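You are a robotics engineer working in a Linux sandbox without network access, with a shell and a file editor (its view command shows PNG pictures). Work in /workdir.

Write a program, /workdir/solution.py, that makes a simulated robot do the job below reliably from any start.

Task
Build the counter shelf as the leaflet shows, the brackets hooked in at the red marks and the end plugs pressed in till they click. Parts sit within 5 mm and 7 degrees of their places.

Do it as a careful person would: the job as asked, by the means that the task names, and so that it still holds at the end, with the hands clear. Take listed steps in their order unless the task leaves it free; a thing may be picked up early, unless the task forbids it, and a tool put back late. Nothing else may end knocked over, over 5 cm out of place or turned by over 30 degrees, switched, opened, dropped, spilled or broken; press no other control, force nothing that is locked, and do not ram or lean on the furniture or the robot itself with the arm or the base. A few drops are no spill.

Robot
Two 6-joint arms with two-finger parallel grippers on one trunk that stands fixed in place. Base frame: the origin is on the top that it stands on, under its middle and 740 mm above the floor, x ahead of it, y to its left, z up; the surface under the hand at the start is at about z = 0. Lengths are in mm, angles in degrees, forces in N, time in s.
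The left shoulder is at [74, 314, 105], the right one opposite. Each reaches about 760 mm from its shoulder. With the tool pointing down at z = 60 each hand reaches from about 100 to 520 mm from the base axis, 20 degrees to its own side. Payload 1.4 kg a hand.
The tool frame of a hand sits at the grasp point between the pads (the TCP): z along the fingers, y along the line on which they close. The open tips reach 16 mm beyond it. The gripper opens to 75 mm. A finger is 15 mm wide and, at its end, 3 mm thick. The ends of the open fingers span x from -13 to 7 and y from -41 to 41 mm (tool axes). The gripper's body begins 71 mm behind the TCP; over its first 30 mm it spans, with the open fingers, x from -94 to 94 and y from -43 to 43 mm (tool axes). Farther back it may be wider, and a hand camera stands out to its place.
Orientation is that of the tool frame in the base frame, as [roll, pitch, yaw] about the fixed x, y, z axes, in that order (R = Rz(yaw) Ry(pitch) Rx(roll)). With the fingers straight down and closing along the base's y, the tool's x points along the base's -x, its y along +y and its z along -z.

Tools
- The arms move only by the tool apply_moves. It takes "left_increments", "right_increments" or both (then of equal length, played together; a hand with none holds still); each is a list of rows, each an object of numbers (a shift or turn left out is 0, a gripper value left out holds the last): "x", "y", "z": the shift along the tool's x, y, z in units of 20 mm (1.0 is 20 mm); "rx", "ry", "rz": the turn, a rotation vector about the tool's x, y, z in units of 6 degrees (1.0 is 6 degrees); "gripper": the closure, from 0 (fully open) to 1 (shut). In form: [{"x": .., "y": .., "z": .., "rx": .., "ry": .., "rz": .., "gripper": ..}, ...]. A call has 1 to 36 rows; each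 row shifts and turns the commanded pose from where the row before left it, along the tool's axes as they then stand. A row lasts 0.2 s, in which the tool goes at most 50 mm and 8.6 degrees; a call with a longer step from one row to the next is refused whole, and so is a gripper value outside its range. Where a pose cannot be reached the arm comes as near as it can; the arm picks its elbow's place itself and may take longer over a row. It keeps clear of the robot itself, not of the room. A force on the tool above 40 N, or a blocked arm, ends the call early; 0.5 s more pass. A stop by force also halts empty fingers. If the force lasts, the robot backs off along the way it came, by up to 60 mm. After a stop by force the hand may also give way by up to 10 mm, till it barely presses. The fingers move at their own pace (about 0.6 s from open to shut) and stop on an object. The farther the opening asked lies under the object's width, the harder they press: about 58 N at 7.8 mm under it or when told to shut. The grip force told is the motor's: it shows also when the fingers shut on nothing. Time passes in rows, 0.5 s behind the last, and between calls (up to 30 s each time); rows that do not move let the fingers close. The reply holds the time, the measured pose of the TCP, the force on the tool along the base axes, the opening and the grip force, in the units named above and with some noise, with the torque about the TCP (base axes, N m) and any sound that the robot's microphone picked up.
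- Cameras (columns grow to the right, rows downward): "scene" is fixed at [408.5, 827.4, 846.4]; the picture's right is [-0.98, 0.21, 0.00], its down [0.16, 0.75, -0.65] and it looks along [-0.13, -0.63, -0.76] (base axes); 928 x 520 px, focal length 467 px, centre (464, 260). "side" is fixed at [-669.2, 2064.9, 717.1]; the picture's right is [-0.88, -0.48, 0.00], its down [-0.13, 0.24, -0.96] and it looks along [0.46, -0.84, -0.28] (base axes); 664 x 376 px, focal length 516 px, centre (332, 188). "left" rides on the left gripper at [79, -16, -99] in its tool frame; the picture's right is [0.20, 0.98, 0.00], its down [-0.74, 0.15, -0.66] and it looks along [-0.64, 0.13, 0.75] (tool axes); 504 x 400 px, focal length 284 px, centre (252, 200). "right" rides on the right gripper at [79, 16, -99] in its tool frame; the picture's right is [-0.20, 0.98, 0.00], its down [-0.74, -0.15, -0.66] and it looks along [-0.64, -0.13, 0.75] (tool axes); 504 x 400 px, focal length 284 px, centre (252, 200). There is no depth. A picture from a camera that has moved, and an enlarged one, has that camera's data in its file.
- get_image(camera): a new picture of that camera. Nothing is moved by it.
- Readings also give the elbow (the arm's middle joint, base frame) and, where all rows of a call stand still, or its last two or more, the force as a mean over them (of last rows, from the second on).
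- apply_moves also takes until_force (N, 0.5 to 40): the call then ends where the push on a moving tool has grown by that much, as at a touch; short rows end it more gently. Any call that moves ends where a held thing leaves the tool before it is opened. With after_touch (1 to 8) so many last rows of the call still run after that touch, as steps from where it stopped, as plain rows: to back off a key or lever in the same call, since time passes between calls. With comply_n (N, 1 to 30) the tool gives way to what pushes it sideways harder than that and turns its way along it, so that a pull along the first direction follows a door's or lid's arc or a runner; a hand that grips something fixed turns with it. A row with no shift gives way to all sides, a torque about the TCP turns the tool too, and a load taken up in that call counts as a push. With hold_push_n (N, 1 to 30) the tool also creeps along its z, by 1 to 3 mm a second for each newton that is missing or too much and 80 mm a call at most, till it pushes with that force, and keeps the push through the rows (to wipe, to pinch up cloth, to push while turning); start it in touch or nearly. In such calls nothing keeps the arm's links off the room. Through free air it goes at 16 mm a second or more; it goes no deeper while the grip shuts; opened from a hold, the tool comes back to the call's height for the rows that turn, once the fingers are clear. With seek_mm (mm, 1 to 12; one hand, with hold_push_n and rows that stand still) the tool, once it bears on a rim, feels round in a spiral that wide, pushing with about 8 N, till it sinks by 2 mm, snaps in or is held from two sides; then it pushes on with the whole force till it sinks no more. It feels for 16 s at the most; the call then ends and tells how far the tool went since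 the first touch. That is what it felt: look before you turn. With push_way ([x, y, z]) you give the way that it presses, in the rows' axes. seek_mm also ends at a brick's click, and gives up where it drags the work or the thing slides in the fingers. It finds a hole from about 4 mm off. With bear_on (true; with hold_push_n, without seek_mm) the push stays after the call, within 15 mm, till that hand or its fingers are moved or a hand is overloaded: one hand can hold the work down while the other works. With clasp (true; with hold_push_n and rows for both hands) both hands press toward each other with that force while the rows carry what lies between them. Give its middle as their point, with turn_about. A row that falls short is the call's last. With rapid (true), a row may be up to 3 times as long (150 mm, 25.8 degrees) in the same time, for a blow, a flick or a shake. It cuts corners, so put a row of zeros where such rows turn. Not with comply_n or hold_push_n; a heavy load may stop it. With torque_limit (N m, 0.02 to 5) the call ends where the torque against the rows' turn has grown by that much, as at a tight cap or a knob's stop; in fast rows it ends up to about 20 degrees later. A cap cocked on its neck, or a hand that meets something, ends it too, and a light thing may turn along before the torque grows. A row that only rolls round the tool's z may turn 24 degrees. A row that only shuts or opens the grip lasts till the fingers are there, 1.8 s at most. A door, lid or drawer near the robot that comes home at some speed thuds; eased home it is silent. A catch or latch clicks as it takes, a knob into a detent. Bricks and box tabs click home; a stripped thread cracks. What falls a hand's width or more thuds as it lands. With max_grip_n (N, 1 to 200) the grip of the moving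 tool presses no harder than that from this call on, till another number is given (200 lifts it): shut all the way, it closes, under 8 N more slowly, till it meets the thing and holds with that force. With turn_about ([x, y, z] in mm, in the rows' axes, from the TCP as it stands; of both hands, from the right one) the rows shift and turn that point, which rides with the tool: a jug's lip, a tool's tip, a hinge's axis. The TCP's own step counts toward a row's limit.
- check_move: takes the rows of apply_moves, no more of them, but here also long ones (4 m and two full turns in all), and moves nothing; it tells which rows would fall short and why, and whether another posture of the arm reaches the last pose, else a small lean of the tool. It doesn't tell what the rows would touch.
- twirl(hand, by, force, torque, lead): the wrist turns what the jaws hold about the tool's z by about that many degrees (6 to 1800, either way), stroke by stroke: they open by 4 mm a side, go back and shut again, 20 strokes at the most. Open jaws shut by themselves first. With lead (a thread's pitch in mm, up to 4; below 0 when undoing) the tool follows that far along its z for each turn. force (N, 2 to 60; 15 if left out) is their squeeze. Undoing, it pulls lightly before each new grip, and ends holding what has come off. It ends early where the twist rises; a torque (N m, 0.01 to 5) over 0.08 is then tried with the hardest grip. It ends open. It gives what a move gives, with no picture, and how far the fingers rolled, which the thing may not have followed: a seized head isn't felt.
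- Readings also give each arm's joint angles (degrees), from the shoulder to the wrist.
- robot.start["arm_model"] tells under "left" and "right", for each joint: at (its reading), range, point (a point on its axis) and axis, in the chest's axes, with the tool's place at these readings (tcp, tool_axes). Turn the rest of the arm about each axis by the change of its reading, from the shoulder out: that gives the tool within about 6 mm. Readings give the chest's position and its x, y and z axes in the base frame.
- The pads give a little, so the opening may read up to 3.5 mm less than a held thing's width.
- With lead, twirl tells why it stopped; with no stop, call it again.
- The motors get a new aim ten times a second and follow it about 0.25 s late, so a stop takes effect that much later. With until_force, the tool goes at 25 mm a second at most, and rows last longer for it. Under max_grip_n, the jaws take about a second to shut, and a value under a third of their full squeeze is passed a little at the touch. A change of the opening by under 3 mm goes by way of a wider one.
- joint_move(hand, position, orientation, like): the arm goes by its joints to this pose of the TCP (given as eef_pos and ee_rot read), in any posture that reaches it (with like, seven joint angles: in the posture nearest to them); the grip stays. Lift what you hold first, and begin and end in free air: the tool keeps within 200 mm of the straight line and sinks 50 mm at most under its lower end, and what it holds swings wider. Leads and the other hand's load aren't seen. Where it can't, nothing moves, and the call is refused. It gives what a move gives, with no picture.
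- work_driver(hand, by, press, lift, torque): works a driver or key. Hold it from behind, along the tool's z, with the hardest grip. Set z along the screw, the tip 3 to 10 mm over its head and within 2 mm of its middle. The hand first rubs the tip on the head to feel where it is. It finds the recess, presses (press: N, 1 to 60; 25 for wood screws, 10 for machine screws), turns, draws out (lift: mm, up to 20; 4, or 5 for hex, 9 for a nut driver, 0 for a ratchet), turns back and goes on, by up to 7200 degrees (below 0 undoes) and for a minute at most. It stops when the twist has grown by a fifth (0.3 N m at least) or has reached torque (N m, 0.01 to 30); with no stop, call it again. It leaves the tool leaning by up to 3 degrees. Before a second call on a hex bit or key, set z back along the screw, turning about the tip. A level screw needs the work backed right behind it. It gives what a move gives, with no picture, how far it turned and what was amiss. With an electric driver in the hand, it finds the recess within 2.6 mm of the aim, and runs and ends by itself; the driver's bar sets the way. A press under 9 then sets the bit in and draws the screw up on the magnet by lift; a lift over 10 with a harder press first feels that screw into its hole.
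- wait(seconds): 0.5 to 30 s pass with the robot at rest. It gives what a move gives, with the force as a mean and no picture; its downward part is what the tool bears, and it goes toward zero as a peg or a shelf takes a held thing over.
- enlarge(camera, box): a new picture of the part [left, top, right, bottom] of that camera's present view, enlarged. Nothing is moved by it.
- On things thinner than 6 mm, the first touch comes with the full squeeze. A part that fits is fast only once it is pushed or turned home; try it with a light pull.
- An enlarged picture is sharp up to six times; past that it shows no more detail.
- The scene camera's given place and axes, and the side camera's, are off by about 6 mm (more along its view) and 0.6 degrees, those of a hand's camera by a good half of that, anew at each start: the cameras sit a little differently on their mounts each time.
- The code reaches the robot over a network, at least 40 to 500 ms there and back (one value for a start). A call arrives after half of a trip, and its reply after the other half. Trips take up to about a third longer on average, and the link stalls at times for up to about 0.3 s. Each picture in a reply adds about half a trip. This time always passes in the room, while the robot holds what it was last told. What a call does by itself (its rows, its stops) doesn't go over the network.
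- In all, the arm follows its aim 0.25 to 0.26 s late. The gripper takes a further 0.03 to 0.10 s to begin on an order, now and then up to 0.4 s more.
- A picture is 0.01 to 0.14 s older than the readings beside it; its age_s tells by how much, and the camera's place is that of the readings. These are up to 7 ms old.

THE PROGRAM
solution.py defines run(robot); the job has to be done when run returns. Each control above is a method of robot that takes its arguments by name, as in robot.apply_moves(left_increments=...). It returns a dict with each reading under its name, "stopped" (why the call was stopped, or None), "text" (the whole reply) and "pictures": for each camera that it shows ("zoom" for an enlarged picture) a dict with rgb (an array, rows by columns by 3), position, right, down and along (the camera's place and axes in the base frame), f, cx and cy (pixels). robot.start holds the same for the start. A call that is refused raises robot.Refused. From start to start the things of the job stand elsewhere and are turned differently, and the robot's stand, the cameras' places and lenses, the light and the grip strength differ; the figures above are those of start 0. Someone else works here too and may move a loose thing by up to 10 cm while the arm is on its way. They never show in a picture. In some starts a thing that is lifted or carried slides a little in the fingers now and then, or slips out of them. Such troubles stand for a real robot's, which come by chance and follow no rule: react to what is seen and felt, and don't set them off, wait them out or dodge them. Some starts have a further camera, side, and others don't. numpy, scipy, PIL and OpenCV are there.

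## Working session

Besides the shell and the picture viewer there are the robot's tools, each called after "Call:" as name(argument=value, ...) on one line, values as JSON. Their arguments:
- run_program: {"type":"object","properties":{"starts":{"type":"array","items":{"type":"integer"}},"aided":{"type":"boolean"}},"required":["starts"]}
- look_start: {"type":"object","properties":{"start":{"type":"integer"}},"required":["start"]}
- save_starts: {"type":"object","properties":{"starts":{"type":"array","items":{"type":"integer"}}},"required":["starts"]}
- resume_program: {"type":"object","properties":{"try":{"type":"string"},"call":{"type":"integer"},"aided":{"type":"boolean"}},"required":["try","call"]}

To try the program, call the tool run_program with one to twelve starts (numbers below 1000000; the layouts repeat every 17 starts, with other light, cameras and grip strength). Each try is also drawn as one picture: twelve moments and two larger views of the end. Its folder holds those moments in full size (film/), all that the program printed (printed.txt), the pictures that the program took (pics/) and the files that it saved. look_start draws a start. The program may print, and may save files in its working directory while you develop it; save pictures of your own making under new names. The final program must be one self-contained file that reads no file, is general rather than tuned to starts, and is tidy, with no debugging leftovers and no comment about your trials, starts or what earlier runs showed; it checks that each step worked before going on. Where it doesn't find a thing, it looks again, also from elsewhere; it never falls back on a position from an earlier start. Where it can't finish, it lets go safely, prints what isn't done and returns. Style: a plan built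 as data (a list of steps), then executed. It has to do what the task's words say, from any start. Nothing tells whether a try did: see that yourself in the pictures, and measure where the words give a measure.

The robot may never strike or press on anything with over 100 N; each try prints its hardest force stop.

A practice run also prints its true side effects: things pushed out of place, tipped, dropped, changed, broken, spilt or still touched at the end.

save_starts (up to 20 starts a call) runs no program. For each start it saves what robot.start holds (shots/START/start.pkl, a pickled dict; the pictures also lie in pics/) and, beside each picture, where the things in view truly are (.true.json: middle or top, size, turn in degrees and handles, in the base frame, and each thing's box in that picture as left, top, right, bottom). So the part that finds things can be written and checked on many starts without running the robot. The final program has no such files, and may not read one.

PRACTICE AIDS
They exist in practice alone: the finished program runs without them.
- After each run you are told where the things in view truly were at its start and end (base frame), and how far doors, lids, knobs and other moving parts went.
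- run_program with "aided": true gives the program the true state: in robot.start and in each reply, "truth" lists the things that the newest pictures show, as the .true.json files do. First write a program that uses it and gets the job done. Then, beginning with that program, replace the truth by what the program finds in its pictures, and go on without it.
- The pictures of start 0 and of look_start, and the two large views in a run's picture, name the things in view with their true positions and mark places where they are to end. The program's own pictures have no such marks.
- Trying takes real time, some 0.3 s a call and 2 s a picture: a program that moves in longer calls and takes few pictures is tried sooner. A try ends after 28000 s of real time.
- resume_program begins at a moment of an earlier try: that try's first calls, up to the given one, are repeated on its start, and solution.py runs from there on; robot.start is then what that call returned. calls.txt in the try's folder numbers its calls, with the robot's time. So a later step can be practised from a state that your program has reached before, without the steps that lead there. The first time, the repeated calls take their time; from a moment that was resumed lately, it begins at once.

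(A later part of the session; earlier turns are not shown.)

```bash
cd /workdir && cat src/e_arm.py src/f_motion.py
```

```text
# ---------------------------------------------------------------------------
# The arms: kinematics and bulk
# ---------------------------------------------------------------------------

LOW = np.array([-145, -80, 24, -87, -87, -117.0])
HIGH = np.array([145, 110, 168, 87, 87, 117.0])
JOINT_AXES = (2, 1, 1, 1, 2, 0)
LINKS = [np.eye(4), shift(20), shift(z=264) @ turn(y=-90), shift(245, 0, 60), shift(74), np.eye(4)]
TOOL = turn(y=90) @ shift(44, 0, 166.3)
WEIGHTS = [(1, (0, 0, 132), 13.7), (2, (120, 0, 55), 9.8), (3, (45, 0, 20), 4.4), (4, (10, 0, 0), 3.9), (6, (-35, 0, -110), 7.4)]
FLEX = np.array([0, 0.05, 0.06, 0.44, 0.66, 0])                 # degrees per N m, not read by the motors
BACKLASH = np.array([0.2, 0.08, 0.02, 0.07, 0.11, 0.08])        # degrees
FRICTION = np.array([0.45, 0.6, 0.4, 1.2, 1.2, 1.1])            # degrees by which a joint trails its aim
DRAG = np.array([0, 0.11, 0.13, 0, 0, 0])                       # more of it, per N m that the joint bears
DROOP = np.array([0, 0.05, 0.02, 0.2, 0, 0])                    # degrees per N m by which a motor rests below its aim
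GIVE = np.degrees(1 / np.array([80, 80, 80, 10, 10, 10.0]))     # degrees per N m by which a motor yields
GROUP = 10


def link_frames(q):
    """The frames of the six links and of the tool, from the shoulder (postures x 7 x 4 x 4)."""
    q = np.radians(np.reshape(q, (-1, 6)))
    frames, T = np.empty((len(q), 7, 4, 4)), np.eye(4)
    for k, axis in enumerate(JOINT_AXES):
        R, i, j = np.tile(np.eye(4), (len(q), 1, 1)), (axis + 1) % 3, (axis + 2) % 3
        R[:, i, i] = R[:, j, j] = np.cos(q[:, k])
        R[:, j, i], R[:, i, j] = np.sin(q[:, k]), -np.sin(q[:, k])
        frames[:, k] = T = T @ LINKS[k] @ R
    frames[:, 6] = T @ TOOL
    return frames


def tool_pose(q):
    return link_frames(q)[:, 6].reshape(*np.shape(q)[:-1], 4, 4)


def joints(T):
    """The joint angles for tool poses; NaN where a pose is out of reach."""
    x, y, z = (T[..., :3, k] for k in range(3))
    wrist = T[..., :3, 3] - 166.3 * z - 44 * x
    base = np.arctan2(wrist[..., 1], wrist[..., 0])
    out = np.stack([np.cos(base), np.sin(base), 0 * base], -1)
    left = np.cross((0, 0, 1), out)
    yaw = np.arcsin(np.clip((z * left).sum(-1), -1, 1))
    pitch = np.arctan2(-z[..., 2], (z * out).sum(-1))
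    roll = np.arctan2((x * left).sum(-1), (y * left).sum(-1))
    radius = np.hypot(wrist[..., 0], wrist[..., 1])
    u, w = radius - 20 - 74 * np.cos(pitch), wrist[..., 2] + 74 * np.sin(pitch)
    forearm = np.hypot(245, 60)
    cosine = (u * u + w * w - 264 ** 2 - forearm ** 2) / (2 * 264 * forearm)
    bend = np.arccos(np.where((abs(cosine) < 1) & (radius > 90), cosine, np.nan))
    shoulder = np.arctan2(u, w) - np.arctan2(forearm * np.sin(bend), 264 + forearm * np.cos(bend))
    elbow = bend + np.arctan2(60, 245)
    return wrap(np.degrees(np.stack([base, shoulder, elbow, pitch + np.pi / 2 - shoulder - elbow, yaw, roll], -1)))


def leeway(q):
    """How far the joints are from their nearest limit."""
    return np.nan_to_num(np.minimum(q - LOW, HIGH - q).min(-1), nan=-99)


def joint_screws(frames):
    """The screw of a degree of each joint (6 x 6)."""
    axes = frames[range(6), :3, JOINT_AXES]
    return np.vstack([np.radians(np.cross(frames[:6, :3, 3], axes)).T, axes.T])


def torques(frames, point, force):
    """The joint torques (N m) of a force (N) at a point."""
    return np.asarray(force) @ sway(np.array([point]))[0] @ joint_screws(frames) * (0.18 / np.pi)


def gravity(frames):
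    """The joint torques of the arm's own weight."""
    return sum(torques(frames, apply(frames[link], point), (0, 0, -weight)) * (np.arange(6) <= link)
               for link, point, weight in WEIGHTS)


def friction(q):
    """By how much each joint trails its aim in a posture."""
    return FRICTION + DRAG * abs(gravity(link_frames(q)[0]))


class Linkage(Body):
    """The joints of an arm. Its six freedoms are the errors of their angles."""

    def __init__(self, base, links):
        super().__init__("joints", parent=base)
        self.links, self.angles, self.errors = links, np.zeros(6), np.array([-0.1, 0.2, 0, 0, 1.0, 0.1])

    @property
    def setting(self):
        return self.errors

    def displace(self, setting, twist):
        self.errors = setting + twist
        self.frames = link_frames(self.angles + self.errors)[0]
        self.local = self.frames[6]
        for link, T in zip(self.links, self.frames):
            link.local = T

    def screws(self):
        return joint_screws(self.parent.pose @ self.frames)


def rods(side):
    """The arm's bulk: (link, one end, other end, radius); link 6 is the tool."""
    return [(0, (0, 0, -70), (10, 0, 0), 46), (1, (0, 0, 0), (0, 0, 264), 44), (2, (0, 0, 0), (55, 0, 55), 50),
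            (2, (45, 0, 58), (245, 0, 60), 38), (3, (0, 0, 0), (70, 0, 35), 38), (4, (0, 0, 0), (30, 0, 0), 33),
            (6, (-44, 0, -115), (-44, 0, -165), 31), (6, (-82, 0, -90), (-82, 0, -100), 15),
            (6, (-5, -8 * side, -121), (70, -18 * side, -121), 11), (6, (85, -18 * side, -107), (89, -18 * side, -111), 18)]


def rod_piece(a, b, radius):
    a, b = np.array(a, float), np.array(b, float)
    T = frame(a, b - a, (0.01, 1, 0.02))
    ends = (-0.8 * radius, norm(b - a) + 0.8 * radius)
    return apply(T, np.vstack([ring(0, 0, z, 1.04 * radius) for z in ends])), GREY, 0


def finger_shape(s, levels, creased=True):
    """The finger on the side s of the tool's y, from (range of x, thickness, z); its pad lies at y = 0."""
    levels = [(x, (0, thickness * s), z) for x, thickness, z in levels]
    return Shape([(layers(a, b), GREY, 0) for a, b in zip(levels, levels[1:])], creased=creased)


FINGERS = {s: finger_shape(s, [((-7, 7), 3.2, 16), ((-29, 8), 7, -13), ((-45, 8), 15, -32), ((-66, 8), 20, -43),
                               ((-94, 8), 23, -49), ((-94, 8), 26, -68)]) for s in (-1, 1)}
TIPS = {s: finger_shape(s, [((-6.2, 5.7), 2.5, 14.3), ((-28, 7.5), 6.3, -14.3), ((-39.1, 7.1), 14, -32)], False)
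        for s in (-1, 1)}
PALM = Shape([(box((-95, 10), 43, (-90, -63)), GREY, 0)])


def thinned(points, spacing):
    """Some of the points, about this far apart; the first ones are preferred."""
    kept, distance = [], np.full(len(points), np.inf)
    while distance.max() > 0.7 * spacing:
        kept.append(points[distance.argmax()])
        distance = np.minimum(distance, norm(points - kept[-1]))
    return np.array(kept)


def grouped(balls):
    """Balls (x, y, z, radius) in groups of near neighbours (groups x GROUP x 4)."""
    if len(balls) <= GROUP:
        return balls[None, np.arange(GROUP) % len(balls)]
    balls = balls[np.argsort(balls[:, np.ptp(balls[:, :3], axis=0).argmax()])]
    half = GROUP * int(np.ceil(len(balls) / GROUP / 2))
    return np.vstack([grouped(balls[:half]), grouped(balls[half:])])


@functools.cache
def shell(shape):
    """Groups of points all over a shape."""
    points = thinned(np.vstack([shape.corners, shape.point, shape.skin]), np.clip(shape.radius / 6, 6, 18))
    return grouped(np.column_stack([points, np.zeros(len(points))]))


def moved(T, balls):
    """Balls under poses (poses x ... x 4)."""
    T = np.reshape(T, (-1, 4, 4))
    centres = (balls[..., :3].reshape(-1, 3) @ T[:, :3, :3].transpose(0, 2, 1) + T[:, None, :3, 3])
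    centres = centres.reshape(len(T), *balls.shape[:-1], 3)
    return np.concatenate([centres, np.broadcast_to(balls[..., 3:], (*centres.shape[:-1], 1))], -1)


def clearance(groups, frames, planes, enough=25.0):
    """For each pose, how far groups of balls that ride on it stay from the solids, up to enough."""
    frames = np.reshape(frames, (-1, 4, 4))
    result = np.full(len(frames), enough)
    centres = (groups[..., :3].min(1) + groups[..., :3].max(1)) / 2
    radii = (norm(groups[..., :3] - centres[:, None]) + groups[..., 3]).max(1)
    middle = centres.mean(0)
    reach = (norm(centres - middle) + radii).max() + enough
    places = frames[:, :3, :3] @ middle + frames[:, :3, 3]
    which, piece = np.nonzero((places @ planes[:, :, :3].transpose(1, 2, 0) + planes[:, :, 3].T[:, None]).max(0) < reach)
    local = (planes[piece] @ frames[which]).transpose(1, 0, 2).astype(np.float32)
    pair, group = np.nonzero((local[..., :3] @ centres.T.astype(np.float32) + local[..., 3:]).max(0) < radii + enough)
    near, balls = local.transpose(1, 0, 2)[pair], groups[group].astype(np.float32)
    distance = (near[..., :3] @ balls[..., :3].transpose(0, 2, 1) + near[..., 3:]).max(1) - balls[..., 3]
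    np.minimum.at(result, which[pair], distance.min(1, initial=enough))
    return result


class Failed(Exception):
    """A step didn't work."""


class Lost(Failed):
    """A thing isn't where it was."""


class Arm:
    """One arm: where it is, where it may go, and the calls that move it."""

    def __init__(self, world, name, side):
        self.world, self.name, self.side = world, name, side
        self.shoulder = shift(60, 300 * side, 105.1)
        self.base = Body("base", None, self.shoulder @ shift(1.3, -1.3, -1.2) @ turn(y=-0.96))
        self.links = [Body("link", Shape([rod_piece(*r[1:]) for r in rods(side) if r[0] == k]), parent=self.base) for k in range(5)]
        self.linkage = Linkage(self.base, self.links)
        self.hand = Body(name + " hand", PALM, parent=self.linkage)
        self.fingers = [Body("finger", FINGERS[s], parent=self.hand) for s in (-1, 1)]
        self.wrist = Body("link", Shape([rod_piece(*r[1:]) for r in rods(side) if r[0] == 6]), parent=self.hand)
        self.balls = {}
        for link, a, b, radius in rods(side)[1:]:
            centres = np.linspace(a, b, 2 + int(norm(np.subtract(a, b)) / (0.8 * radius)))
            self.balls.setdefault(link, []).extend([*c, radius] for c in centres)
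        self.balls = {link: grouped(np.array(balls, float)) for link, balls in self.balls.items()}
        self.held, self.rough, self.shut = None, False, False
        self.motors, self.command, self.bias, self.carrying = None, None, np.zeros(6), np.zeros(3)
        self.rest = np.array([30 * side, -35, 90, 60, 0, 0.0])
        self.tremor = np.array([side, 1, -1, 1, side, side])
        start, belief = world.robot.start, world.belief
        self.read(start)
        picture = start["pictures"][name]
        self.camera = Body(name, None, inv(self.shoulder @ self.reading) @ camera_pose(picture), self.hand)
        self.lens = Lens(picture, self.camera)
        belief.loosen(self.base, (3.5, 2, 2, 0.25, 0.3, 0.25))
        belief.loosen(self.linkage, (0.3, 0.3, 0.3, 0.5, 1.3, 1.6))
        belief.loosen(self.hand, (0.7, 0.25))
        belief.loosen(self.camera, (3.8, 0.35))
        shared = np.zeros(len(belief.cov))
        shared[belief.own(self.base)][[0, 2]], shared[belief.own(self.linkage)][3] = (13, -2.5), 3.5
        belief.cov += np.outer(shared, shared)

    def read(self, reply):
        self.reading = inv(self.shoulder) @ shift(*reply[self.name + "_eef_pos"]) @ turn(*reply[self.name + "_ee_rot"])
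        told, exact = reply[self.name + "_joint angles"], joints(self.reading)
        told = np.array([-self.side * told[0], told[1], told[3], told[4], self.side * (told[5] - 90), -self.side * told[6]])
        self.motors = exact if abs(exact - told).max() < 0.3 else told
        self.gap, self.force = reply[self.name + "_finger_gap"], np.array(reply[self.name + "_ft_force"])
        if self.command is None:
            self.command = self.reading
        lag = np.nan_to_num((self.motors - joints(self.command)) / friction(self.motors)).clip(-1, 1)
        self.linkage.angles = self.motors + FLEX * gravity(link_frames(self.motors)[0]) + BACKLASH * lag
        self.linkage.displace(self.linkage.errors, 0)
        for finger, s in zip(self.fingers, (-1, 1)):
            finger.local = shift(y=s * self.gap / 2)

    def stirred(self, before):
        """After a move from a posture: what was known of the hand's own small error fades."""
        keep = np.exp(-self.sweep(self.motors, before) / 250) * 0.93
        self.hand.local = blend(np.eye(4), self.hand.local, keep)
        self.world.belief.loosen(self.hand, np.sqrt(1 - keep ** 2) * np.array([0.7, 0.25]), keep=keep)
        if self.held:
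            self.world.belief.loosen(self.held, (0.4, 0.05, 0.4, 0.1, 0.5, 0.1), self.hand.pose)

    @property
    def q(self):
        return self.linkage.angles + self.linkage.errors

    @property
    def bodies(self):
        return [self.hand, self.wrist, *self.fingers, *self.links]

    @property
    def other(self):
        return self.world.arms[self.world.arms[0] is self]

    def hand_at(self, T, gap):
        """The hand's bodies as they would stand at a pose."""
        places = [T, T] + [T @ shift(y=s * min(gap, 75) / 2) for s in (-1, 1)]
        return [Body(b.name, b.shape, place) for b, place in zip(self.bodies, places)]

    def ghost(self, q, gap=None):
        """The arm's bodies as they would stand in a posture."""
        frames = self.base.pose @ link_frames(q)[0]
        return self.hand_at(frames[6], self.gap if gap is None else gap) + [Body(b.name, b.shape, T) for b, T in zip(self.links, frames)]

    def posture(self, T):
        return joints(inv(self.base.pose) @ T)

    def leeway(self, q):
        return leeway(q - self.linkage.errors)

    def hand_balls(self, gap):
        fingers = [moved(shift(y=s * min(gap, 75) / 2), shell(FINGERS[s]))[0] for s in (-1, 1)]
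        return np.vstack([self.balls[6], shell(PALM), *fingers])

    def room(self, q, blockers, gap=None, load=None, enough=25.0, hand=True):
        """How far the arm, with a load (groups of balls in the tool frame), stays from the solids and from itself."""
        frames = self.base.pose @ link_frames(q)
        hand = self.hand_balls(self.gap if gap is None else gap) if hand else self.balls[6]
        hand = hand if load is None else np.vstack([hand, load])
        rooms = [clearance(hand, frames[:, 6], blockers, enough)]
        rooms += [clearance(self.balls[k], frames[:, k], blockers, enough) for k in range(1, 5)]
        rooms += [clearance(balls, np.linalg.solve(frames[:, k], frames[:, 6]), self.links[k].shape.planes) + enough - 17
                  for k, balls in enumerate((hand, hand, load)) if balls is not None]
        return np.min(rooms, 0)

    def apart(self, q, ghost, gap, enough=40.0):
        """How far the arm stays from the other arm's ghost; links count as bulkier than they are, as the robot wants."""
        frames = self.base.pose @ link_frames(q)
        balls = self.hand_balls(gap)
        rooms = [clearance(balls, frames[:, 6], solids(ghost[:4]), enough), clearance(balls, frames[:, 6], solids(ghost[4:]), enough + 22) - 22]
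        return np.min(rooms + [clearance(self.balls[k], frames[:, k], solids(ghost), enough + 22) - 22 for k in range(1, 5)], 0)

    def empty(self):
        """Whether the fingers have shut on nothing."""
        return self.gap < 5

    def load(self):
        return moved(self.held.local, shell(self.held.shape))[0] if self.held else None

    def sweep(self, a, b):
        """About how far (mm) the fastest point of the arm goes between postures."""
        return norm((b - a) * (8, 8, 6, 4.5, 3.5, 3.5 if self.held else 2))

    def height(self, q, load):
        """The lowest point of the hand and its load."""
        balls = np.vstack([self.hand_balls(self.gap)] + ([] if load is None else [load])).reshape(-1, 4)
        T = self.base.pose @ tool_pose(q)
        return (T[:, 2, :3] @ balls[:, :3].T - balls[:, 3]).min(1) + T[:, 2, 3]

    def route(self, goal, margin=22, high=100):
        """Postures from the present one to the goal, joined by free straight stretches that keep high."""
        blockers, load, start = self.world.blockers(self), self.load(), self.q
        ends, lows = self.room([start, goal], blockers, load=load), self.height([start, goal], load)

        def free(a, b):
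            q = np.linspace(a, b, 2 + int(self.sweep(a, b) / 12))[1:]
            gone = np.column_stack([self.sweep(q, start), self.sweep(q, goal)])
            bad = self.room(q, blockers, load=load) < np.minimum(margin, (ends + 0.1 * gone).min(1) - 1.5)
            bad |= self.height(q, load) < np.minimum(high, (lows + 0.15 * gone).min(1) - 12)
            bad |= np.isnan(joints(tool_pose(q - self.linkage.errors))[:, 1])
            return q[:np.append(bad, True).argmax()], len(q)

        def joined(a, b):
            q, count = free(a, b)
            return len(q) == count

        if joined(start, goal):
            return [start, goal]
        trees = [[[start]], [[goal]]]
        for attempt in range(700):
            target = start + RANDOM.random() * (goal - start) + (0, -15, -10, 0, 0, 0)
            target = target + RANDOM.standard_normal(6) * (15 + attempt / 14)
            if attempt % 3 == 2:
                tree = trees[1 - attempt % 2]
                target = tree[RANDOM.integers(len(tree))][-1] + RANDOM.standard_normal(6) * (5, 5, 6, 9, 9, 12)
            target = np.clip(target, LOW + 4 + self.linkage.errors, HIGH - 4 + self.linkage.errors)
            found = []
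            for tree in (trees if attempt % 2 else trees[::-1]):
                branch = tree[self.sweep(np.array([b[-1] for b in tree]), target).argmin()]
                q, count = free(branch[-1], target)
                if not len(q):
                    break
                tree += [branch + [p] for p in q[::-1][::10]][::-1]
                found.append(len(q) == count)
                target = q[-1]
            if found[1:] == [True]:
                break
        else:
            raise Failed(f"no free way for the {self.name} arm")
        path = trees[0][-1] + trees[1][-1][-2::-1]
        for _ in range(14):
            i, j = sorted(RANDOM.integers(len(path) - 1, size=2))
            a, b = (path[k] + RANDOM.random() * (path[k + 1] - path[k]) for k in (i, j))
            if i < j and joined(a, b):
                path = path[:i + 1] + [a, b] + path[j + 1:]
        return path

    def led(self, aims):
        """The aims, with each joint led by as much as it will trail."""
        lead, result = np.nan_to_num(joints(self.command) - self.motors), []
        limits = np.linspace(friction(aims[0]), friction(aims[-1]), len(aims))
        for q, step, limit in zip(aims, np.diff(aims, axis=0, prepend=aims[:1]), limits):
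            lead = (lead + 2 * step).clip(-limit, limit)
            result.append(q + lead)
        return np.array(result)

    def paced(self, path, mm=35.0, degrees=7.0):
        """The aims for a path, easing in and out."""
        path = [self.aim(q) for q in path]
        q = self.led(np.vstack([np.linspace(a, b, 2 + int(self.sweep(a, b) / 6)) for a, b in zip(path, path[1:])]))
        T = tool_pose(q)
        turned = norm(rotvec(T[1:, :3, :3] @ T[:-1, :3, :3].transpose(0, 2, 1)))
        steps = np.max([norm(np.diff(T[:, :3, 3], axis=0)) / mm, turned / degrees, abs(np.diff(q, axis=0)).max(1) / 11], 0)
        done = np.r_[0, np.cumsum(steps + 1e-9)]
        pace = np.ones(int(np.ceil(done[-1] + 2.2)))
        pace[[1, -2]], pace[[0, -1]] = 0.65, 0.25
        return np.column_stack([np.interp(np.cumsum(pace) / pace.sum() * done[-1], done, column) for column in q.T])

    def aim(self, q, push=0):
        """The motor angles to command for a posture, bearing the load and pushing at its middle, else at the TCP."""
        frames = link_frames(q)[0]
        point = apply(frames[6] @ self.held.local, self.held.centre) if self.held else frames[6, :3, 3]
        bearing = torques(frames, point, (0, 0, PARTS[self.held.name].weight if self.held else 0))
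        pushing = torques(frames, point, np.broadcast_to(push, 3))
        return q - self.linkage.errors - (FLEX + DROOP) * gravity(frames) + GIVE * bearing + (GIVE + FLEX) * pushing

    def rows(self, aims):
        """The rows that command these motor angles, one after the other."""
        rows = []
        for T in tool_pose(np.clip(aims, LOW - 0.8, HIGH + 0.8)):
            step, self.command = inv(self.command) @ T, T
            rows.append(dict(zip(("x", "y", "z", "rx", "ry", "rz"), np.r_[step[:3, 3] / 20, rotvec(step) / 6].tolist())))
        return rows

    def stand_off(self, T):
        """A pose near T, and in a straight line from it, that leaves room for a coarse move."""
        lengths, ways = np.array([5, 10, 16, 24, 32, 44, 58, 74]), unit(grid(*[(0, -1, 1)] * 3))
        ways = np.vstack([ways, -T[:3, 2]])
        q = self.posture(np.array([[shift(*way * length) @ T for way in ways] for length in lengths]))
        within = self.leeway(q) > 1.5
        room = np.full(within.shape, -99.0)
        room[within] = self.room(q[within], self.world.blockers(self), load=self.load())
        score = np.where(np.minimum.accumulate(room) > room[0, 0] - 0.5, np.minimum(room, 21), -99) - 0.06 * lengths[:, None]
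        length, way = np.unravel_index(score.argmax(), score.shape)
        return self.base.pose @ tool_pose(q[length, way]) if score.max() > -50 else T

    def go(self, goal):
        """Moves to a posture by a free way. It may end some millimetres off."""
        if self.room(self.q, self.world.blockers(self), load=self.load())[0] < 14:
            self.glide(self.stand_off(self.hand.pose), pace=4, strength=1.6, fade=4)
        self.world.play({self: self.paced(self.route(goal))})
        self.bias *= 0.4

    def line(self, T, push=0, pace=3.0, strength=2.6, fade=10):
        """The aims for a straight move that ends with a push. A fading tremor keeps the joints from sticking."""
        start = self.hand.pose
        way = difference(start, T)
        count = int(max(norm(way[:3]), 3 * norm(way[3:])) / pace) + 1
        q = self.posture(np.array([blend(start, T, (k + 1) / count) for k in range(count)]) @ inv(self.hand.local))
        if self.leeway(q).min() < -1:
            raise Failed(f"out of the {self.name} arm's reach")
        aims, limit = np.array([self.aim(p, self.carrying) for p in q]), friction(q[-1])
        lead = 0.6 * np.clip(q - self.q, -limit, limit)
        pushing = np.linspace(aims[-1], self.aim(q[-1], self.carrying + push), 5 if np.any(push) else 1)
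        aims = np.vstack([aims + lead, pushing[1:], pushing[[-1] * (fade + 1)]])
        size = np.r_[np.full(len(aims) - fade - 1, min(2.0, strength)), np.linspace(strength, 0.9, fade), 0]
        return aims + self.bias + (size * (-1) ** np.arange(len(aims))[::-1])[:, None] * self.tremor * limit

    def glide(self, T, **options):
        self.world.play({self: self.line(T, **options)}, rapid=True)
        return difference(self.hand.pose, T)

    def hover(self, T, **options):
        """Glides to a pose in free air, and aims the better from now on for how far off it ends."""
        miss = self.glide(T, **options)
        self.learn(T)
        return miss

    def learn(self, T, share=0.45):
        off = np.nan_to_num(self.posture(T @ inv(self.hand.local)) - self.q)
        self.bias = np.clip(0.9 * self.bias + share * off, -2.5, 2.5)

    def set_gap(self, gap):
        if gap == 0 or self.shut or abs(self.gap - gap) > 2:
            self.shut = gap == 0
            if self.sweep(joints(self.command), self.motors) > 12:
                self.world.play({self: self.motors[None]}, rapid=True)
            self.world.call("apply_moves", **{self.name + "_increments": [{"gripper": 1 - min(gap, 75) / 75}]})
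            self.realign_if_short()

    def realign_if_short(self):
        if self.name + " hand out of reach" in self.world.text:
            self.realign()

    def realign(self):
        """Makes the robot's commanded pose and the one kept here the same again."""
        self.command = tool_pose(self.aim(self.q))
        T = self.shoulder @ self.command
        angles = Rotation.from_matrix(T[:3, :3]).as_euler("xyz", degrees=True)
        self.world.call("joint_move", hand=self.name, position=T[:3, 3].tolist(), orientation=angles.tolist())
```

```bash
cd /workdir && cat src/g_world.py src/h_grasps.py
```

```text
# ---------------------------------------------------------------------------
# The world: the robot, the things around it, and looking at them
# ---------------------------------------------------------------------------

def upright_axes(body):
    """The base frame's axes at a body's middle."""
    return shift(*body.middle)


def trunk(margin):
    return [rod_piece((0, 0, 80), (-130, 0, 500), 30 + margin), (np.vstack([ring(0, 0, z, 53 + margin) for z in (0, 72 + margin)]), GREY, 0)]


class World:
    def __init__(self, robot):
        self.robot, self.belief, self.things, self.clicked = robot, Belief(), [], False
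        self.arms = [Arm(self, "left", 1), Arm(self, "right", -1)]
        self.camera = Body("scene", None, camera_pose(robot.start["pictures"]["scene"]))
        self.lens = Lens(robot.start["pictures"]["scene"], self.camera)
        self.belief.loosen(self.camera, (6, 6, 10, 0.6, 0.6, 0.6))
        self.furnish(630)

    def furnish(self, wall):
        plates = [(box((22, 98), (y - 102, y + 102), (0, 4)), GREY, 0) for y in (-300, 300)]
        self.table = Body("table", Shape([(box((-150, 900), 1200, (-40, 0)), WOOD, 0), *plates]))
        self.room = Body("room", Shape([(box((wall, wall + 80), 1200, (0, 900)), GREY, 0), *trunk(0)]))
        self.guard = Body("guard", Shape(trunk(11)))

    def add(self, kind, T, spread):
        body = Body(kind, SHAPES[kind], T)
        self.things.append(body)
        self.belief.loosen(body, spread, upright_axes(body))
        return body

    def find(self, kind):
        return [b for b in self.things if b.name == kind]

    def remove(self, body):
        self.belief.forget(body)
        self.things.remove(body)

    def holder(self, body):
        return next((arm for arm in self.arms if arm.held is body), None)

    def is_built(self, body):
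        """Whether it bears another part, or is borne by one."""
        return body.parent in self.things or any(b.parent is body for b in self.things)

    def blockers(self, arm, without=()):
        """All that an arm must keep clear of."""
        things = [b for b in self.things if b is not arm.held]
        return solids([b for b in [self.table, self.room, self.guard, *things, *arm.other.bodies] if b not in without])

    def call(self, name, **arguments):
        try:
            reply = getattr(self.robot, name)(**arguments)
        except self.robot.Refused as refusal:
            raise Failed(f"{name} was refused: {refusal}") from refusal
        self.text = reply["text"]
        for sound in re.findall("snap|click|pop", self.text.partition("heard:")[2]):
            self.clicked = sound != "pop"
        if "left_eef_pos" in reply:
            for arm in self.arms:
                before = arm.motors
                arm.read(reply)
                if arm.name + "_increments" in arguments or arm.sweep(arm.motors, before) > 3:
                    arm.stirred(before)
        return reply

    def send(self, name, aims, **options):
        """A call with rows that command motor angles."""
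        if not all(np.isfinite(a).all() for a in aims.values()):
            raise Failed("out of reach")
        commands = {arm: arm.command for arm in aims}
        rows = {arm.name + "_increments": arm.rows(a) for arm, a in aims.items()}
        try:
            return self.call(name, **rows, **options)
        except Failed:
            name = None
            raise
        finally:
            for arm in aims if name != "apply_moves" else ():
                arm.command = commands[arm]

    def play(self, aims, **options):
        """Commands the motors of one arm or both, row by row."""
        count = max(len(a) for a in aims.values())
        shares = np.linspace(0, 1, min(count, 30) + 1)[1:]
        self.send("check_move", {arm: a[np.round(shares * (len(a) - 1)).astype(int)] for arm, a in aims.items()})
        if "fall short" in self.text:
            raise Failed(self.text)
        for rows in np.array_split(np.arange(count), (count + 35) // 36):
            stopped = self.send("apply_moves", {arm: a[np.minimum(rows, len(a) - 1)] for arm, a in aims.items()}, **options)["stopped"]
            if stopped:
                for arm in aims:
                    arm.command = arm.reading
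                raise Failed(stopped)
            for arm in aims:
                arm.realign_if_short()

    def scenery(self, eye):
        """What can hide things from a camera; eye is an arm or the world itself."""
        robot = [b for arm in self.arms for b in arm.bodies if arm is not eye or b is not arm.wrist]
        return self.things + robot

    def view(self, eye, spot=None, width=None):
        """A new picture, or one enlarged to show a width (mm) around a spot."""
        name = eye.camera.name
        if spot is None:
            return View(self.call("get_image", camera=name)["pictures"][name], eye.camera)
        (pixel,), (depth,) = eye.lens.project([spot])
        size = eye.lens.size * np.clip(width * eye.lens.f / depth / eye.lens.size[1], 0.2, 0.8)
        corner = np.clip(pixel - size / 2, 0, eye.lens.size - size)
        zoom = self.call("enlarge", camera=name, box=[int(v) for v in (*corner, *(corner + size))])
        return View(zoom["pictures"]["zoom"], eye.camera)

    def digest(self, eye, view, wanted=()):
        """Fits what is known to a view, with a wider search for wanted things. Gives the things that it bears out."""
        belief, scene = self.belief, self.scenery(eye)
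        shown = [b for b in self.things if b.name != "leaflet" and view.shows(view.project(apply(b.pose, b.shape.point[::5]))[0], -30).any()]
        for body in shown:
            belief.loosen(body, (0.06, 0.03))
        doubts = {b: belief.doubt(b, None if b.parent is None else b.parent) for b in shown}
        known = [b for b in shown if doubts[b] < 2.5 + min(doubts.values())]
        seen = [o.body for o in belief.fit(view, known, scene)]
        for body in shown:
            if body not in known:
                seen += [o.body for o in belief.fit(view, [body], scene, 0.5, 3)]
        for body in wanted:
            for size in (3, 8) if body in shown and body not in seen and not self.is_built(body) else ():
                start = belief.snapshot()
                self.unsettle(body, size)
                if belief.fit(view, [body], scene, 0.55, 3):
                    seen.append(body)
                    break
                belief.restore(start)
        return seen

    def unsettle(self, body, size):
        """Allows for a thing having moved by about this many mm."""
        arm = self.holder(body)
        if arm:
            self.belief.loosen(body, size * np.array([1, 0.5, 1, 1.2, 1.2, 1.2] if arm.rough else [1, 0.05, 1, 0.1, 1.2, 0.1]), arm.hand.pose)
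        elif body.parent is None:
            tilt = 0.01 if body.name in FIXTURES else 0.2
            self.belief.loosen(body, size * np.array([1, 1, tilt, tilt, tilt, 40 / (20 + body.shape.radius)]), upright_axes(body))
        else:
            self.belief.loosen(body, (0.6 * size, 30 * size / (20 + body.shape.radius)))

    def look(self, eye, wanted=(), spots=(), width=90):
        """Looks with a camera, and closer at some spots. Gives the things that it saw."""
        seen = self.digest(eye, self.view(eye), wanted) if eye is not self or not len(spots) else []
        blockers = screens([b for b in self.scenery(eye) if b not in wanted])
        for spot in spots:
            if eye.lens.shows(eye.lens.project([spot])[0])[0] and not hidden(eye.camera.pose[:3, 3], spot[None], blockers, 25)[0]:
                seen += self.digest(eye, self.view(eye, spot, width), [b for b in wanted if b not in seen and eye is not self])
        return seen

    def find_fingers(self, arm):
        """Finds how the hand's camera sits, from where it sees the fingertips."""
        tips = [Body("tip", TIPS[s], shift(y=s * arm.gap / 2), arm.hand) for s in (-1, 1)]
        view = self.view(arm, apply(arm.hand.pose, (-5, 0, 0)), 100)
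        return len(self.belief.fit(view, tips, tips, 0.5)) == 2

    def viewpoints(self, arm, targets, span, rise, ghosts=(), count=40):
        """Free postures in which the arm's camera looks at one of the targets; rise favours those from above."""
        found, others = np.zeros((0, 6)), solids([*arm.other.bodies, *ghosts])
        for spare in (15, 10, 5, 0):
            way = unit(RANDOM.standard_normal((6000, 3)) + (0, 0, rise * (0.5 + spare / 30)))
            eyes = targets[RANDOM.integers(len(targets), size=6000)] + way * RANDOM.uniform(span[0], span[1] + 150 - 10 * spare, (6000, 1))
            q = arm.posture(frame(eyes, -way, RANDOM.standard_normal((6000, 3))) @ turn(x=-17) @ inv(arm.camera.local))
            q = q[(arm.leeway(q) > 3) & (eyes[:, 2] > 60)][:400]
            q = q[arm.room(q, self.blockers(arm), enough=45) > 24 + spare] if len(q) else q
            q = q[arm.room(q, others, enough=65) > 42 + spare] if len(q) else q
            found = np.vstack([found, q])[:count]
            if len(found) > count / 2:
                break
        return found

    def previews(self, arm, q):
        """For each posture, the lens and what would screen its view."""
        lens, others = copy.copy(arm.lens), screens([b for b in self.scenery(arm) if b not in arm.bodies])
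        for T in arm.base.pose @ tool_pose(q):
            lens.camera, hand = Body("camera", None, T @ arm.camera.local), arm.hand_at(T, arm.gap)
            yield lens, [np.vstack(pair) for pair in zip(others, screens(hand[:1] + hand[2:]))]

    def lookouts(self, arm, points, worth):
        """Postures from which the arm's camera sees most of some points, with what that is worth, the best first."""
        q = self.viewpoints(arm, points[RANDOM.choice(len(points), 500, p=worth / worth.sum())], (230, 450), 1.8, count=60)
        values = np.array([lens.sight(points, hiding) @ worth for lens, hiding in self.previews(arm, q)]) / (1 + arm.sweep(q, arm.q) / 6000)
        return [(values[k], arm, q[k]) for k in np.argsort(-values)[:3]]

    def vantages(self, arm, spots, bodies, ghosts=()):
        """Postures from which the arm's camera tells where the bodies are at some spots, the best first."""
        q, costs = self.viewpoints(arm, np.vstack([spots, np.mean(spots, 0)]), (130, 330), 0.5, ghosts), []
        for lens, hiding in self.previews(arm, q):
            cost = 0.0
            for body in bodies:
                at_spot = screws(shift(*min(spots, key=lambda s: norm(s - body.middle))))
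                info = at_spot.T @ Outline(lens, body, hiding, 120).evidence()[0] @ at_spot
                spread = np.diag(np.linalg.inv(info + np.eye(6) / 4))
                cost += spread[:3].sum() + 0.5 * spread[3:].sum()
            costs.append(cost)
        return q[np.argsort(np.array(costs) * (1 + arm.sweep(q, arm.q) / 3000))][:3]

    def send_to(self, arm, postures):
        """Moves an arm to the first of some postures that it can get to. Gives whether there was one."""
        for q in postures:
            with contextlib.suppress(Failed):
                arm.go(q)
                return True
        return False
# ---------------------------------------------------------------------------
# Grasps: how a part can be held, and which holds suit a place
# ---------------------------------------------------------------------------

SPARE, BACK, LIFT = 18.0, 34.0, 40.0    # the extra opening, and how far the hand stands off and lifts
Grasp = collections.namedtuple("Grasp", "pose width firmness rough")


def flush_grasps(kind):
    """The holds with both pads flat on the part."""
    shape = SHAPES[kind]
    pad = grid(range(-29, 8, 2), 1, range(-15, 16, 2))
    pad = pad[TIPS[1].depth(pad) < 0]
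    body = np.vstack([shell(PALM), grouped(np.array([[79, 0, -100, 30.0], [-44, 0, -120, 35]]))])
    for axis, width, points in PARTS[kind].grips:
        closing, across = np.eye(3)[axis], np.eye(3)[(axis + 1) % 3]
        G = np.array([frame(point, rot(angle * closing) @ across, flip * closing) @ shift(z=-6)
                      for point in points for angle in range(0, 360, 5 if shape.radius < 30 else 10) for flip in (1, -1)])
        fingers = np.vstack([moved(shift(y=s * (width / 2 + 1.5)), shell(TIPS[s]))[0] for s in (-1, 1)])
        for T in G[(clearance(body, G, shape.planes) > 6) & (clearance(fingers, G, shape.planes) > 0.5)]:
            spots = [apply(T, pad * (1, s * (width / 2 - 0.7), 1)) for s in (-1, 1)]
            spots = min((p[shape.depth(p) < 0] for p in spots), key=len)
            if len(spots) >= 12:
                lever = norm(np.cross(spots.mean(0) - shape.centre, closing))
                yield T, width, min(1, len(spots) / 80) ** 0.5 - lever * PARTS[kind].weight / 400, False


def rough_grasps(kind):
    """Pinches on a part that lies flat. The pads may be askew to it, so it settles between them as it will."""
    corners = SHAPES[kind].corners
    thin = np.ptp(corners, axis=0).argmin()
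    half = corners[:, thin].max()
    for (axis, width, middle), side, flip, lean, rock in itertools.product(
            PARTS[kind].flats, (1, -1), (1, -1), range(-45, 46, 15), (0, -9, 9, -18, 18)):
        up = side * np.eye(3)[thin]
        T = frame(middle, -up, flip * np.eye(3)[axis]) @ turn(x=rock) @ turn(y=lean) @ shift(z=-12)
        lowest = (apply(T, grid((-7, 7), (-width / 2 - SPARE / 2 - 3, width / 2 + SPARE / 2 + 3), 16)) @ up).min()
        overlap = 2 * half - 2 - width * np.sin(np.radians(abs(rock)))
        if overlap > 2:
            yield shift(*up * (3 - half - lowest)) @ T, width, overlap / 12 - 1.2 - abs(lean) / 200, True


@functools.cache
def grasps(kind):
    """All holds on a kind of part, as arrays: the tool in the part's frame, the width, and the firmness up to 1."""
    return Grasp(*map(np.array, zip(*flush_grasps(kind), *rough_grasps(kind))))


def some(holds, index):
    return Grasp(*(values[index] for values in holds))


def ease(arm, holds, stations, blockers):
    """For each hold, how easy the hardest station is, from 0 (impossible) to 1.

    A station is (the part's pose, the extra opening, how far the hand stands back).
    """
    q = np.array([arm.posture(T @ holds.pose @ shift(z=-back)) for T, _, back in stations])
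    slack = arm.leeway(q).min(0)
    room = np.where(slack > 2.5, 25.0, 0)
    for postures, (_, spare, back) in zip(q, stations):
        for width in np.unique(holds.width):
            part = np.nonzero((room > 1) & (holds.width == width))[0]
            if len(part):
                here = arm.room(postures[part], blockers, min(75, width + spare))
                room[part] = np.minimum(room[part], here - (2 if back == BACK else 0))
    return np.where(room > 1, 0.65 * np.minimum(1, np.sqrt(abs(room) / 12)) + 0.35 * np.minimum(1, slack / 14), 0)


def grip_stations(T):
    return [(T, SPARE, back) for back in (0, BACK / 2, BACK)]


def way_in(kind, place):
    """The part's poses on its way to its place."""
    return [place @ shift(*offset) for offset, _, _ in PARTS[kind].way]


def lift_stations(T):
    return grip_stations(T) + [(shift(z=LIFT) @ T, 0, 0)]


def pick_ease(arm, holds, part):
    return ease(arm, holds, lift_stations(part.pose), arm.world.blockers(arm, [part, *arm.other.bodies]))


def place_ease(arm, holds, kind, place, without=()):
    """For each of the part's equal turns, and each hold."""
    blockers = arm.world.blockers(arm, [*without, *arm.other.bodies])
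    places = [place @ turn(z=angle) for angle in PARTS[kind].turns]
    return np.array([ease(arm, holds, [(W, 0, 0) for W in way_in(kind, T)] + grip_stations(T), blockers) for T in places]) * ~holds.rough


def best_of(scores, count):
    """The indices of a varied lot of high scores."""
    order = np.argsort(-scores - 0.35 * RANDOM.random(len(scores)))
    return order[scores[order] > 0][:count]


class Meetings:
    """Ways to pass a part from hand to hand in the air."""

    def __init__(self, world, part, holds):
        self.world, self.part, self.holds = world, part, holds
        self.blockers = solids([world.table, world.room, world.guard] + [b for b in world.things if b is not part])
        T = frame(RANDOM.uniform((120, -220, 170), (400, 220, 500), (5000, 3)), *RANDOM.standard_normal((2, 5000, 3)))
        T = T @ shift(*-part.centre)
        self.places = T[clearance(shell(part.shape), T, self.blockers, 60) > 55][:2000]

    def reach(self, arm, index):
        return np.array([arm.leeway(arm.posture(self.places @ G)) for G in self.holds.pose[index]])

    def rate(self, arm, own, others):
        """For the arm's holds against the other arm's: how well the two go together, from 0 to 1."""
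        holds, common = self.holds, (self.reach(arm, own) > 10) * 1.0 @ (self.reach(arm.other, others) > 10).T
        room = np.zeros(common.shape)
        for row, k in enumerate(own):
            hand = solids(arm.hand_at(holds.pose[k], holds.width[k] + SPARE) + arm.hand_at(holds.pose[k], holds.width[k])[2:])
            for width in np.unique(holds.width[others]):
                alike = (common[row] > 1) & (holds.width[others] == width)
                balls, G = arm.other.hand_balls(width + SPARE), holds.pose[others[alike]]
                room[row, alike] = clearance(balls, G, hand)
        return np.where(room > 7, 0.7 * np.sqrt(abs(room) / 25) + 0.3 * np.minimum(1, common / 25), 0)

    def place(self, arm, own, other):
        """Where the part can be while the arm and the other one have these holds, or None."""
        pair, holds = ((arm, own), (arm.other, other)), self.holds
        slack = np.minimum(*(self.reach(a, [k])[0] for a, k in pair))
        for T in self.places[best_of((slack > 7) * (np.minimum(slack, 25) / 25 + 1 - self.places[:, 2, 3] / 600), 25)]:
            postures = [a.posture(np.array([T @ holds.pose[k] @ shift(z=-b) for b in (0, BACK / 2, BACK, BACK + 15)])) for a, k in pair]
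            if all(a.leeway(q).min() > 4 and a.room(q, self.blockers, holds.width[k] + SPARE).min() > 22
                   and a.apart(q, a.other.ghost(p[0], holds.width[j]), holds.width[k] + SPARE).min() > 6
                   and a.room(q, solids([Body("part", self.part.shape, T)]), hand=False).min() > 15
                   for (a, k), (_, j), q, p in zip(pair, pair[::-1], postures, postures[::-1])):
                return T


# A leg of a part's journey: the arm takes it with a grasp, where it lies (at is None), from the other hand, or after
# it has been put down
Leg = collections.namedtuple("Leg", "arm grasp at rests", defaults=[None, False])


class Journey:
    """Finds the best way to bring a part to a place: directly, by putting it down once, or from hand to hand."""

    def __init__(self, world, part, place):
        self.world, self.part, self.place = world, part, place
        holds, holder = grasps(part.name), world.holder(part)
        if holder:
            own = (inv(part.local), holder.gap + 0.5, 1, holder.rough)
            holds = Grasp(*(np.concatenate([[value], rest]) for value, rest in zip(own, holds)))
        self.holds, self.starts, self.ends, self.turns = holds, {}, {}, {}
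        site_y = world.find("plinth")[0].middle[1]
        for arm in world.arms:
            taking = 1.0 * (np.arange(len(holds.pose)) == 0) * (arm is holder) if holder else pick_ease(arm, holds, part)
            placing = place_ease(arm, holds, part.name, place, [part])
            crossing = np.clip(-arm.side * (place[1, 3] - site_y) / 200, 0, 0.5)
            self.starts[arm], self.ends[arm] = self.merit(taking), self.merit(1.5 * placing.max(0)) - crossing
            self.turns[arm] = np.array(PARTS[part.name].turns)[placing.argmax(0)]

    def merit(self, easy):
        return np.where(easy > 0, 1 + easy + 0.5 * self.holds.firmness + 0.08 * RANDOM.random(len(easy)), -99)

    def meetings(self):
        return Meetings(self.world, self.part, self.holds)

    def direct(self, arm):
        value = self.starts[arm] + self.ends[arm] + 8
        yield value.max(), [(arm, value.argmax())]

    def by_table(self, arm):
        """Only a plug stands well on the table."""
        first = best_of(self.starts[arm] * ~self.holds.rough, 12)
        if self.part.name != "plug" or not len(first):
            return
        places = np.array([shift(x, y, 10) @ turn(z=a) for x, y, a in RANDOM.uniform((120, -450, 0), (420, 450, 360), (700, 3))])
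        others = solids([self.world.room] + [b for b in self.world.things if b is not self.part])
        places = places[clearance(shell(self.part.shape), places, others, 30) > 28]

        def there(hand, index, values):
            holds = some(self.holds, np.tile(index, len(places)))
            holds = holds._replace(pose=np.repeat(places, len(index), 0) @ holds.pose)
            easy = ease(hand, holds, lift_stations(np.eye(4)), self.world.blockers(hand, [self.part, *hand.other.bodies]))
            easy = easy.reshape(len(places), -1)
            return np.where(easy > 0, easy + values[index], -99)

        before = there(arm, first, self.starts[arm])
        for taker in self.world.arms:
            steep = self.holds.pose[:, 2, 2] < -0.55
            last = best_of(self.ends[taker] * steep, 16)
            if len(last):
                after = there(taker, last, self.ends[taker])
                k = (before.max(1) + after.max(1)).argmax()
                yield before[k].max() + after[k].max() + 5.8, [(arm, first[before[k].argmax()]), (taker, last[after[k].argmax()], places[k], True)]

    def across(self, arm):
        first, last = best_of(self.starts[arm], 30), best_of(self.ends[arm.other], 50)
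        if len(first) and len(last):
            rating = self.meetings.rate(arm, first, last)
            value = (self.starts[arm][first, None] + self.ends[arm.other][last] + rating + 5.8) * (rating > 0)
            for i, j in zip(*np.unravel_index(best_of(value.ravel(), 12), value.shape)):
                at = self.meetings.place(arm, first[i], last[j])
                if at is not None:
                    yield value[i, j], [(arm, first[i]), (arm.other, last[j], at)]
                    return

    def there_and_back(self, arm):
        first, last = best_of(self.starts[arm], 20), best_of(self.ends[arm], 20)
        if len(first) and len(last):
            middle = best_of(0.3 * self.holds.firmness, 200)
            ratings = [self.meetings.rate(arm, own, middle) for own in (first, last)]
            before, after = (np.where(rating > 0, rating + value[:, None], -99)
                             for rating, value in zip(ratings, (self.starts[arm][first], self.ends[arm][last])))
            value = before.max(0) + after.max(0) + 0.5 * self.holds.firmness[middle] + 3.3
            for m in best_of(value, 12):
                i, j = first[before[:, m].argmax()], last[after[:, m].argmax()]
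                at = [self.meetings.place(arm, k, middle[m]) for k in (i, j)]
                if at[0] is not None and at[1] is not None:
                    yield value[m], [(arm, i), (arm.other, middle[m], at[0]), (arm, j, at[1])]
                    return

    def best(self):
        """Its merit (0 if there is none), its legs, and the place in the turn that suits."""
        value, legs = 0, None
        for way, enough in ((self.direct, 12), (self.by_table, 11), (self.across, 11), (self.there_and_back, 0)):
            value, legs = max([(value, legs)] + [found for arm in self.world.arms for found in way(arm)], key=lambda f: f[0])
            if value > enough:
                arm, k, *_ = legs[-1]
                return value, [Leg(a, some(self.holds, i), *rest) for a, i, *rest in legs], self.place @ turn(z=self.turns[arm][k])
        return 0, None, None
```

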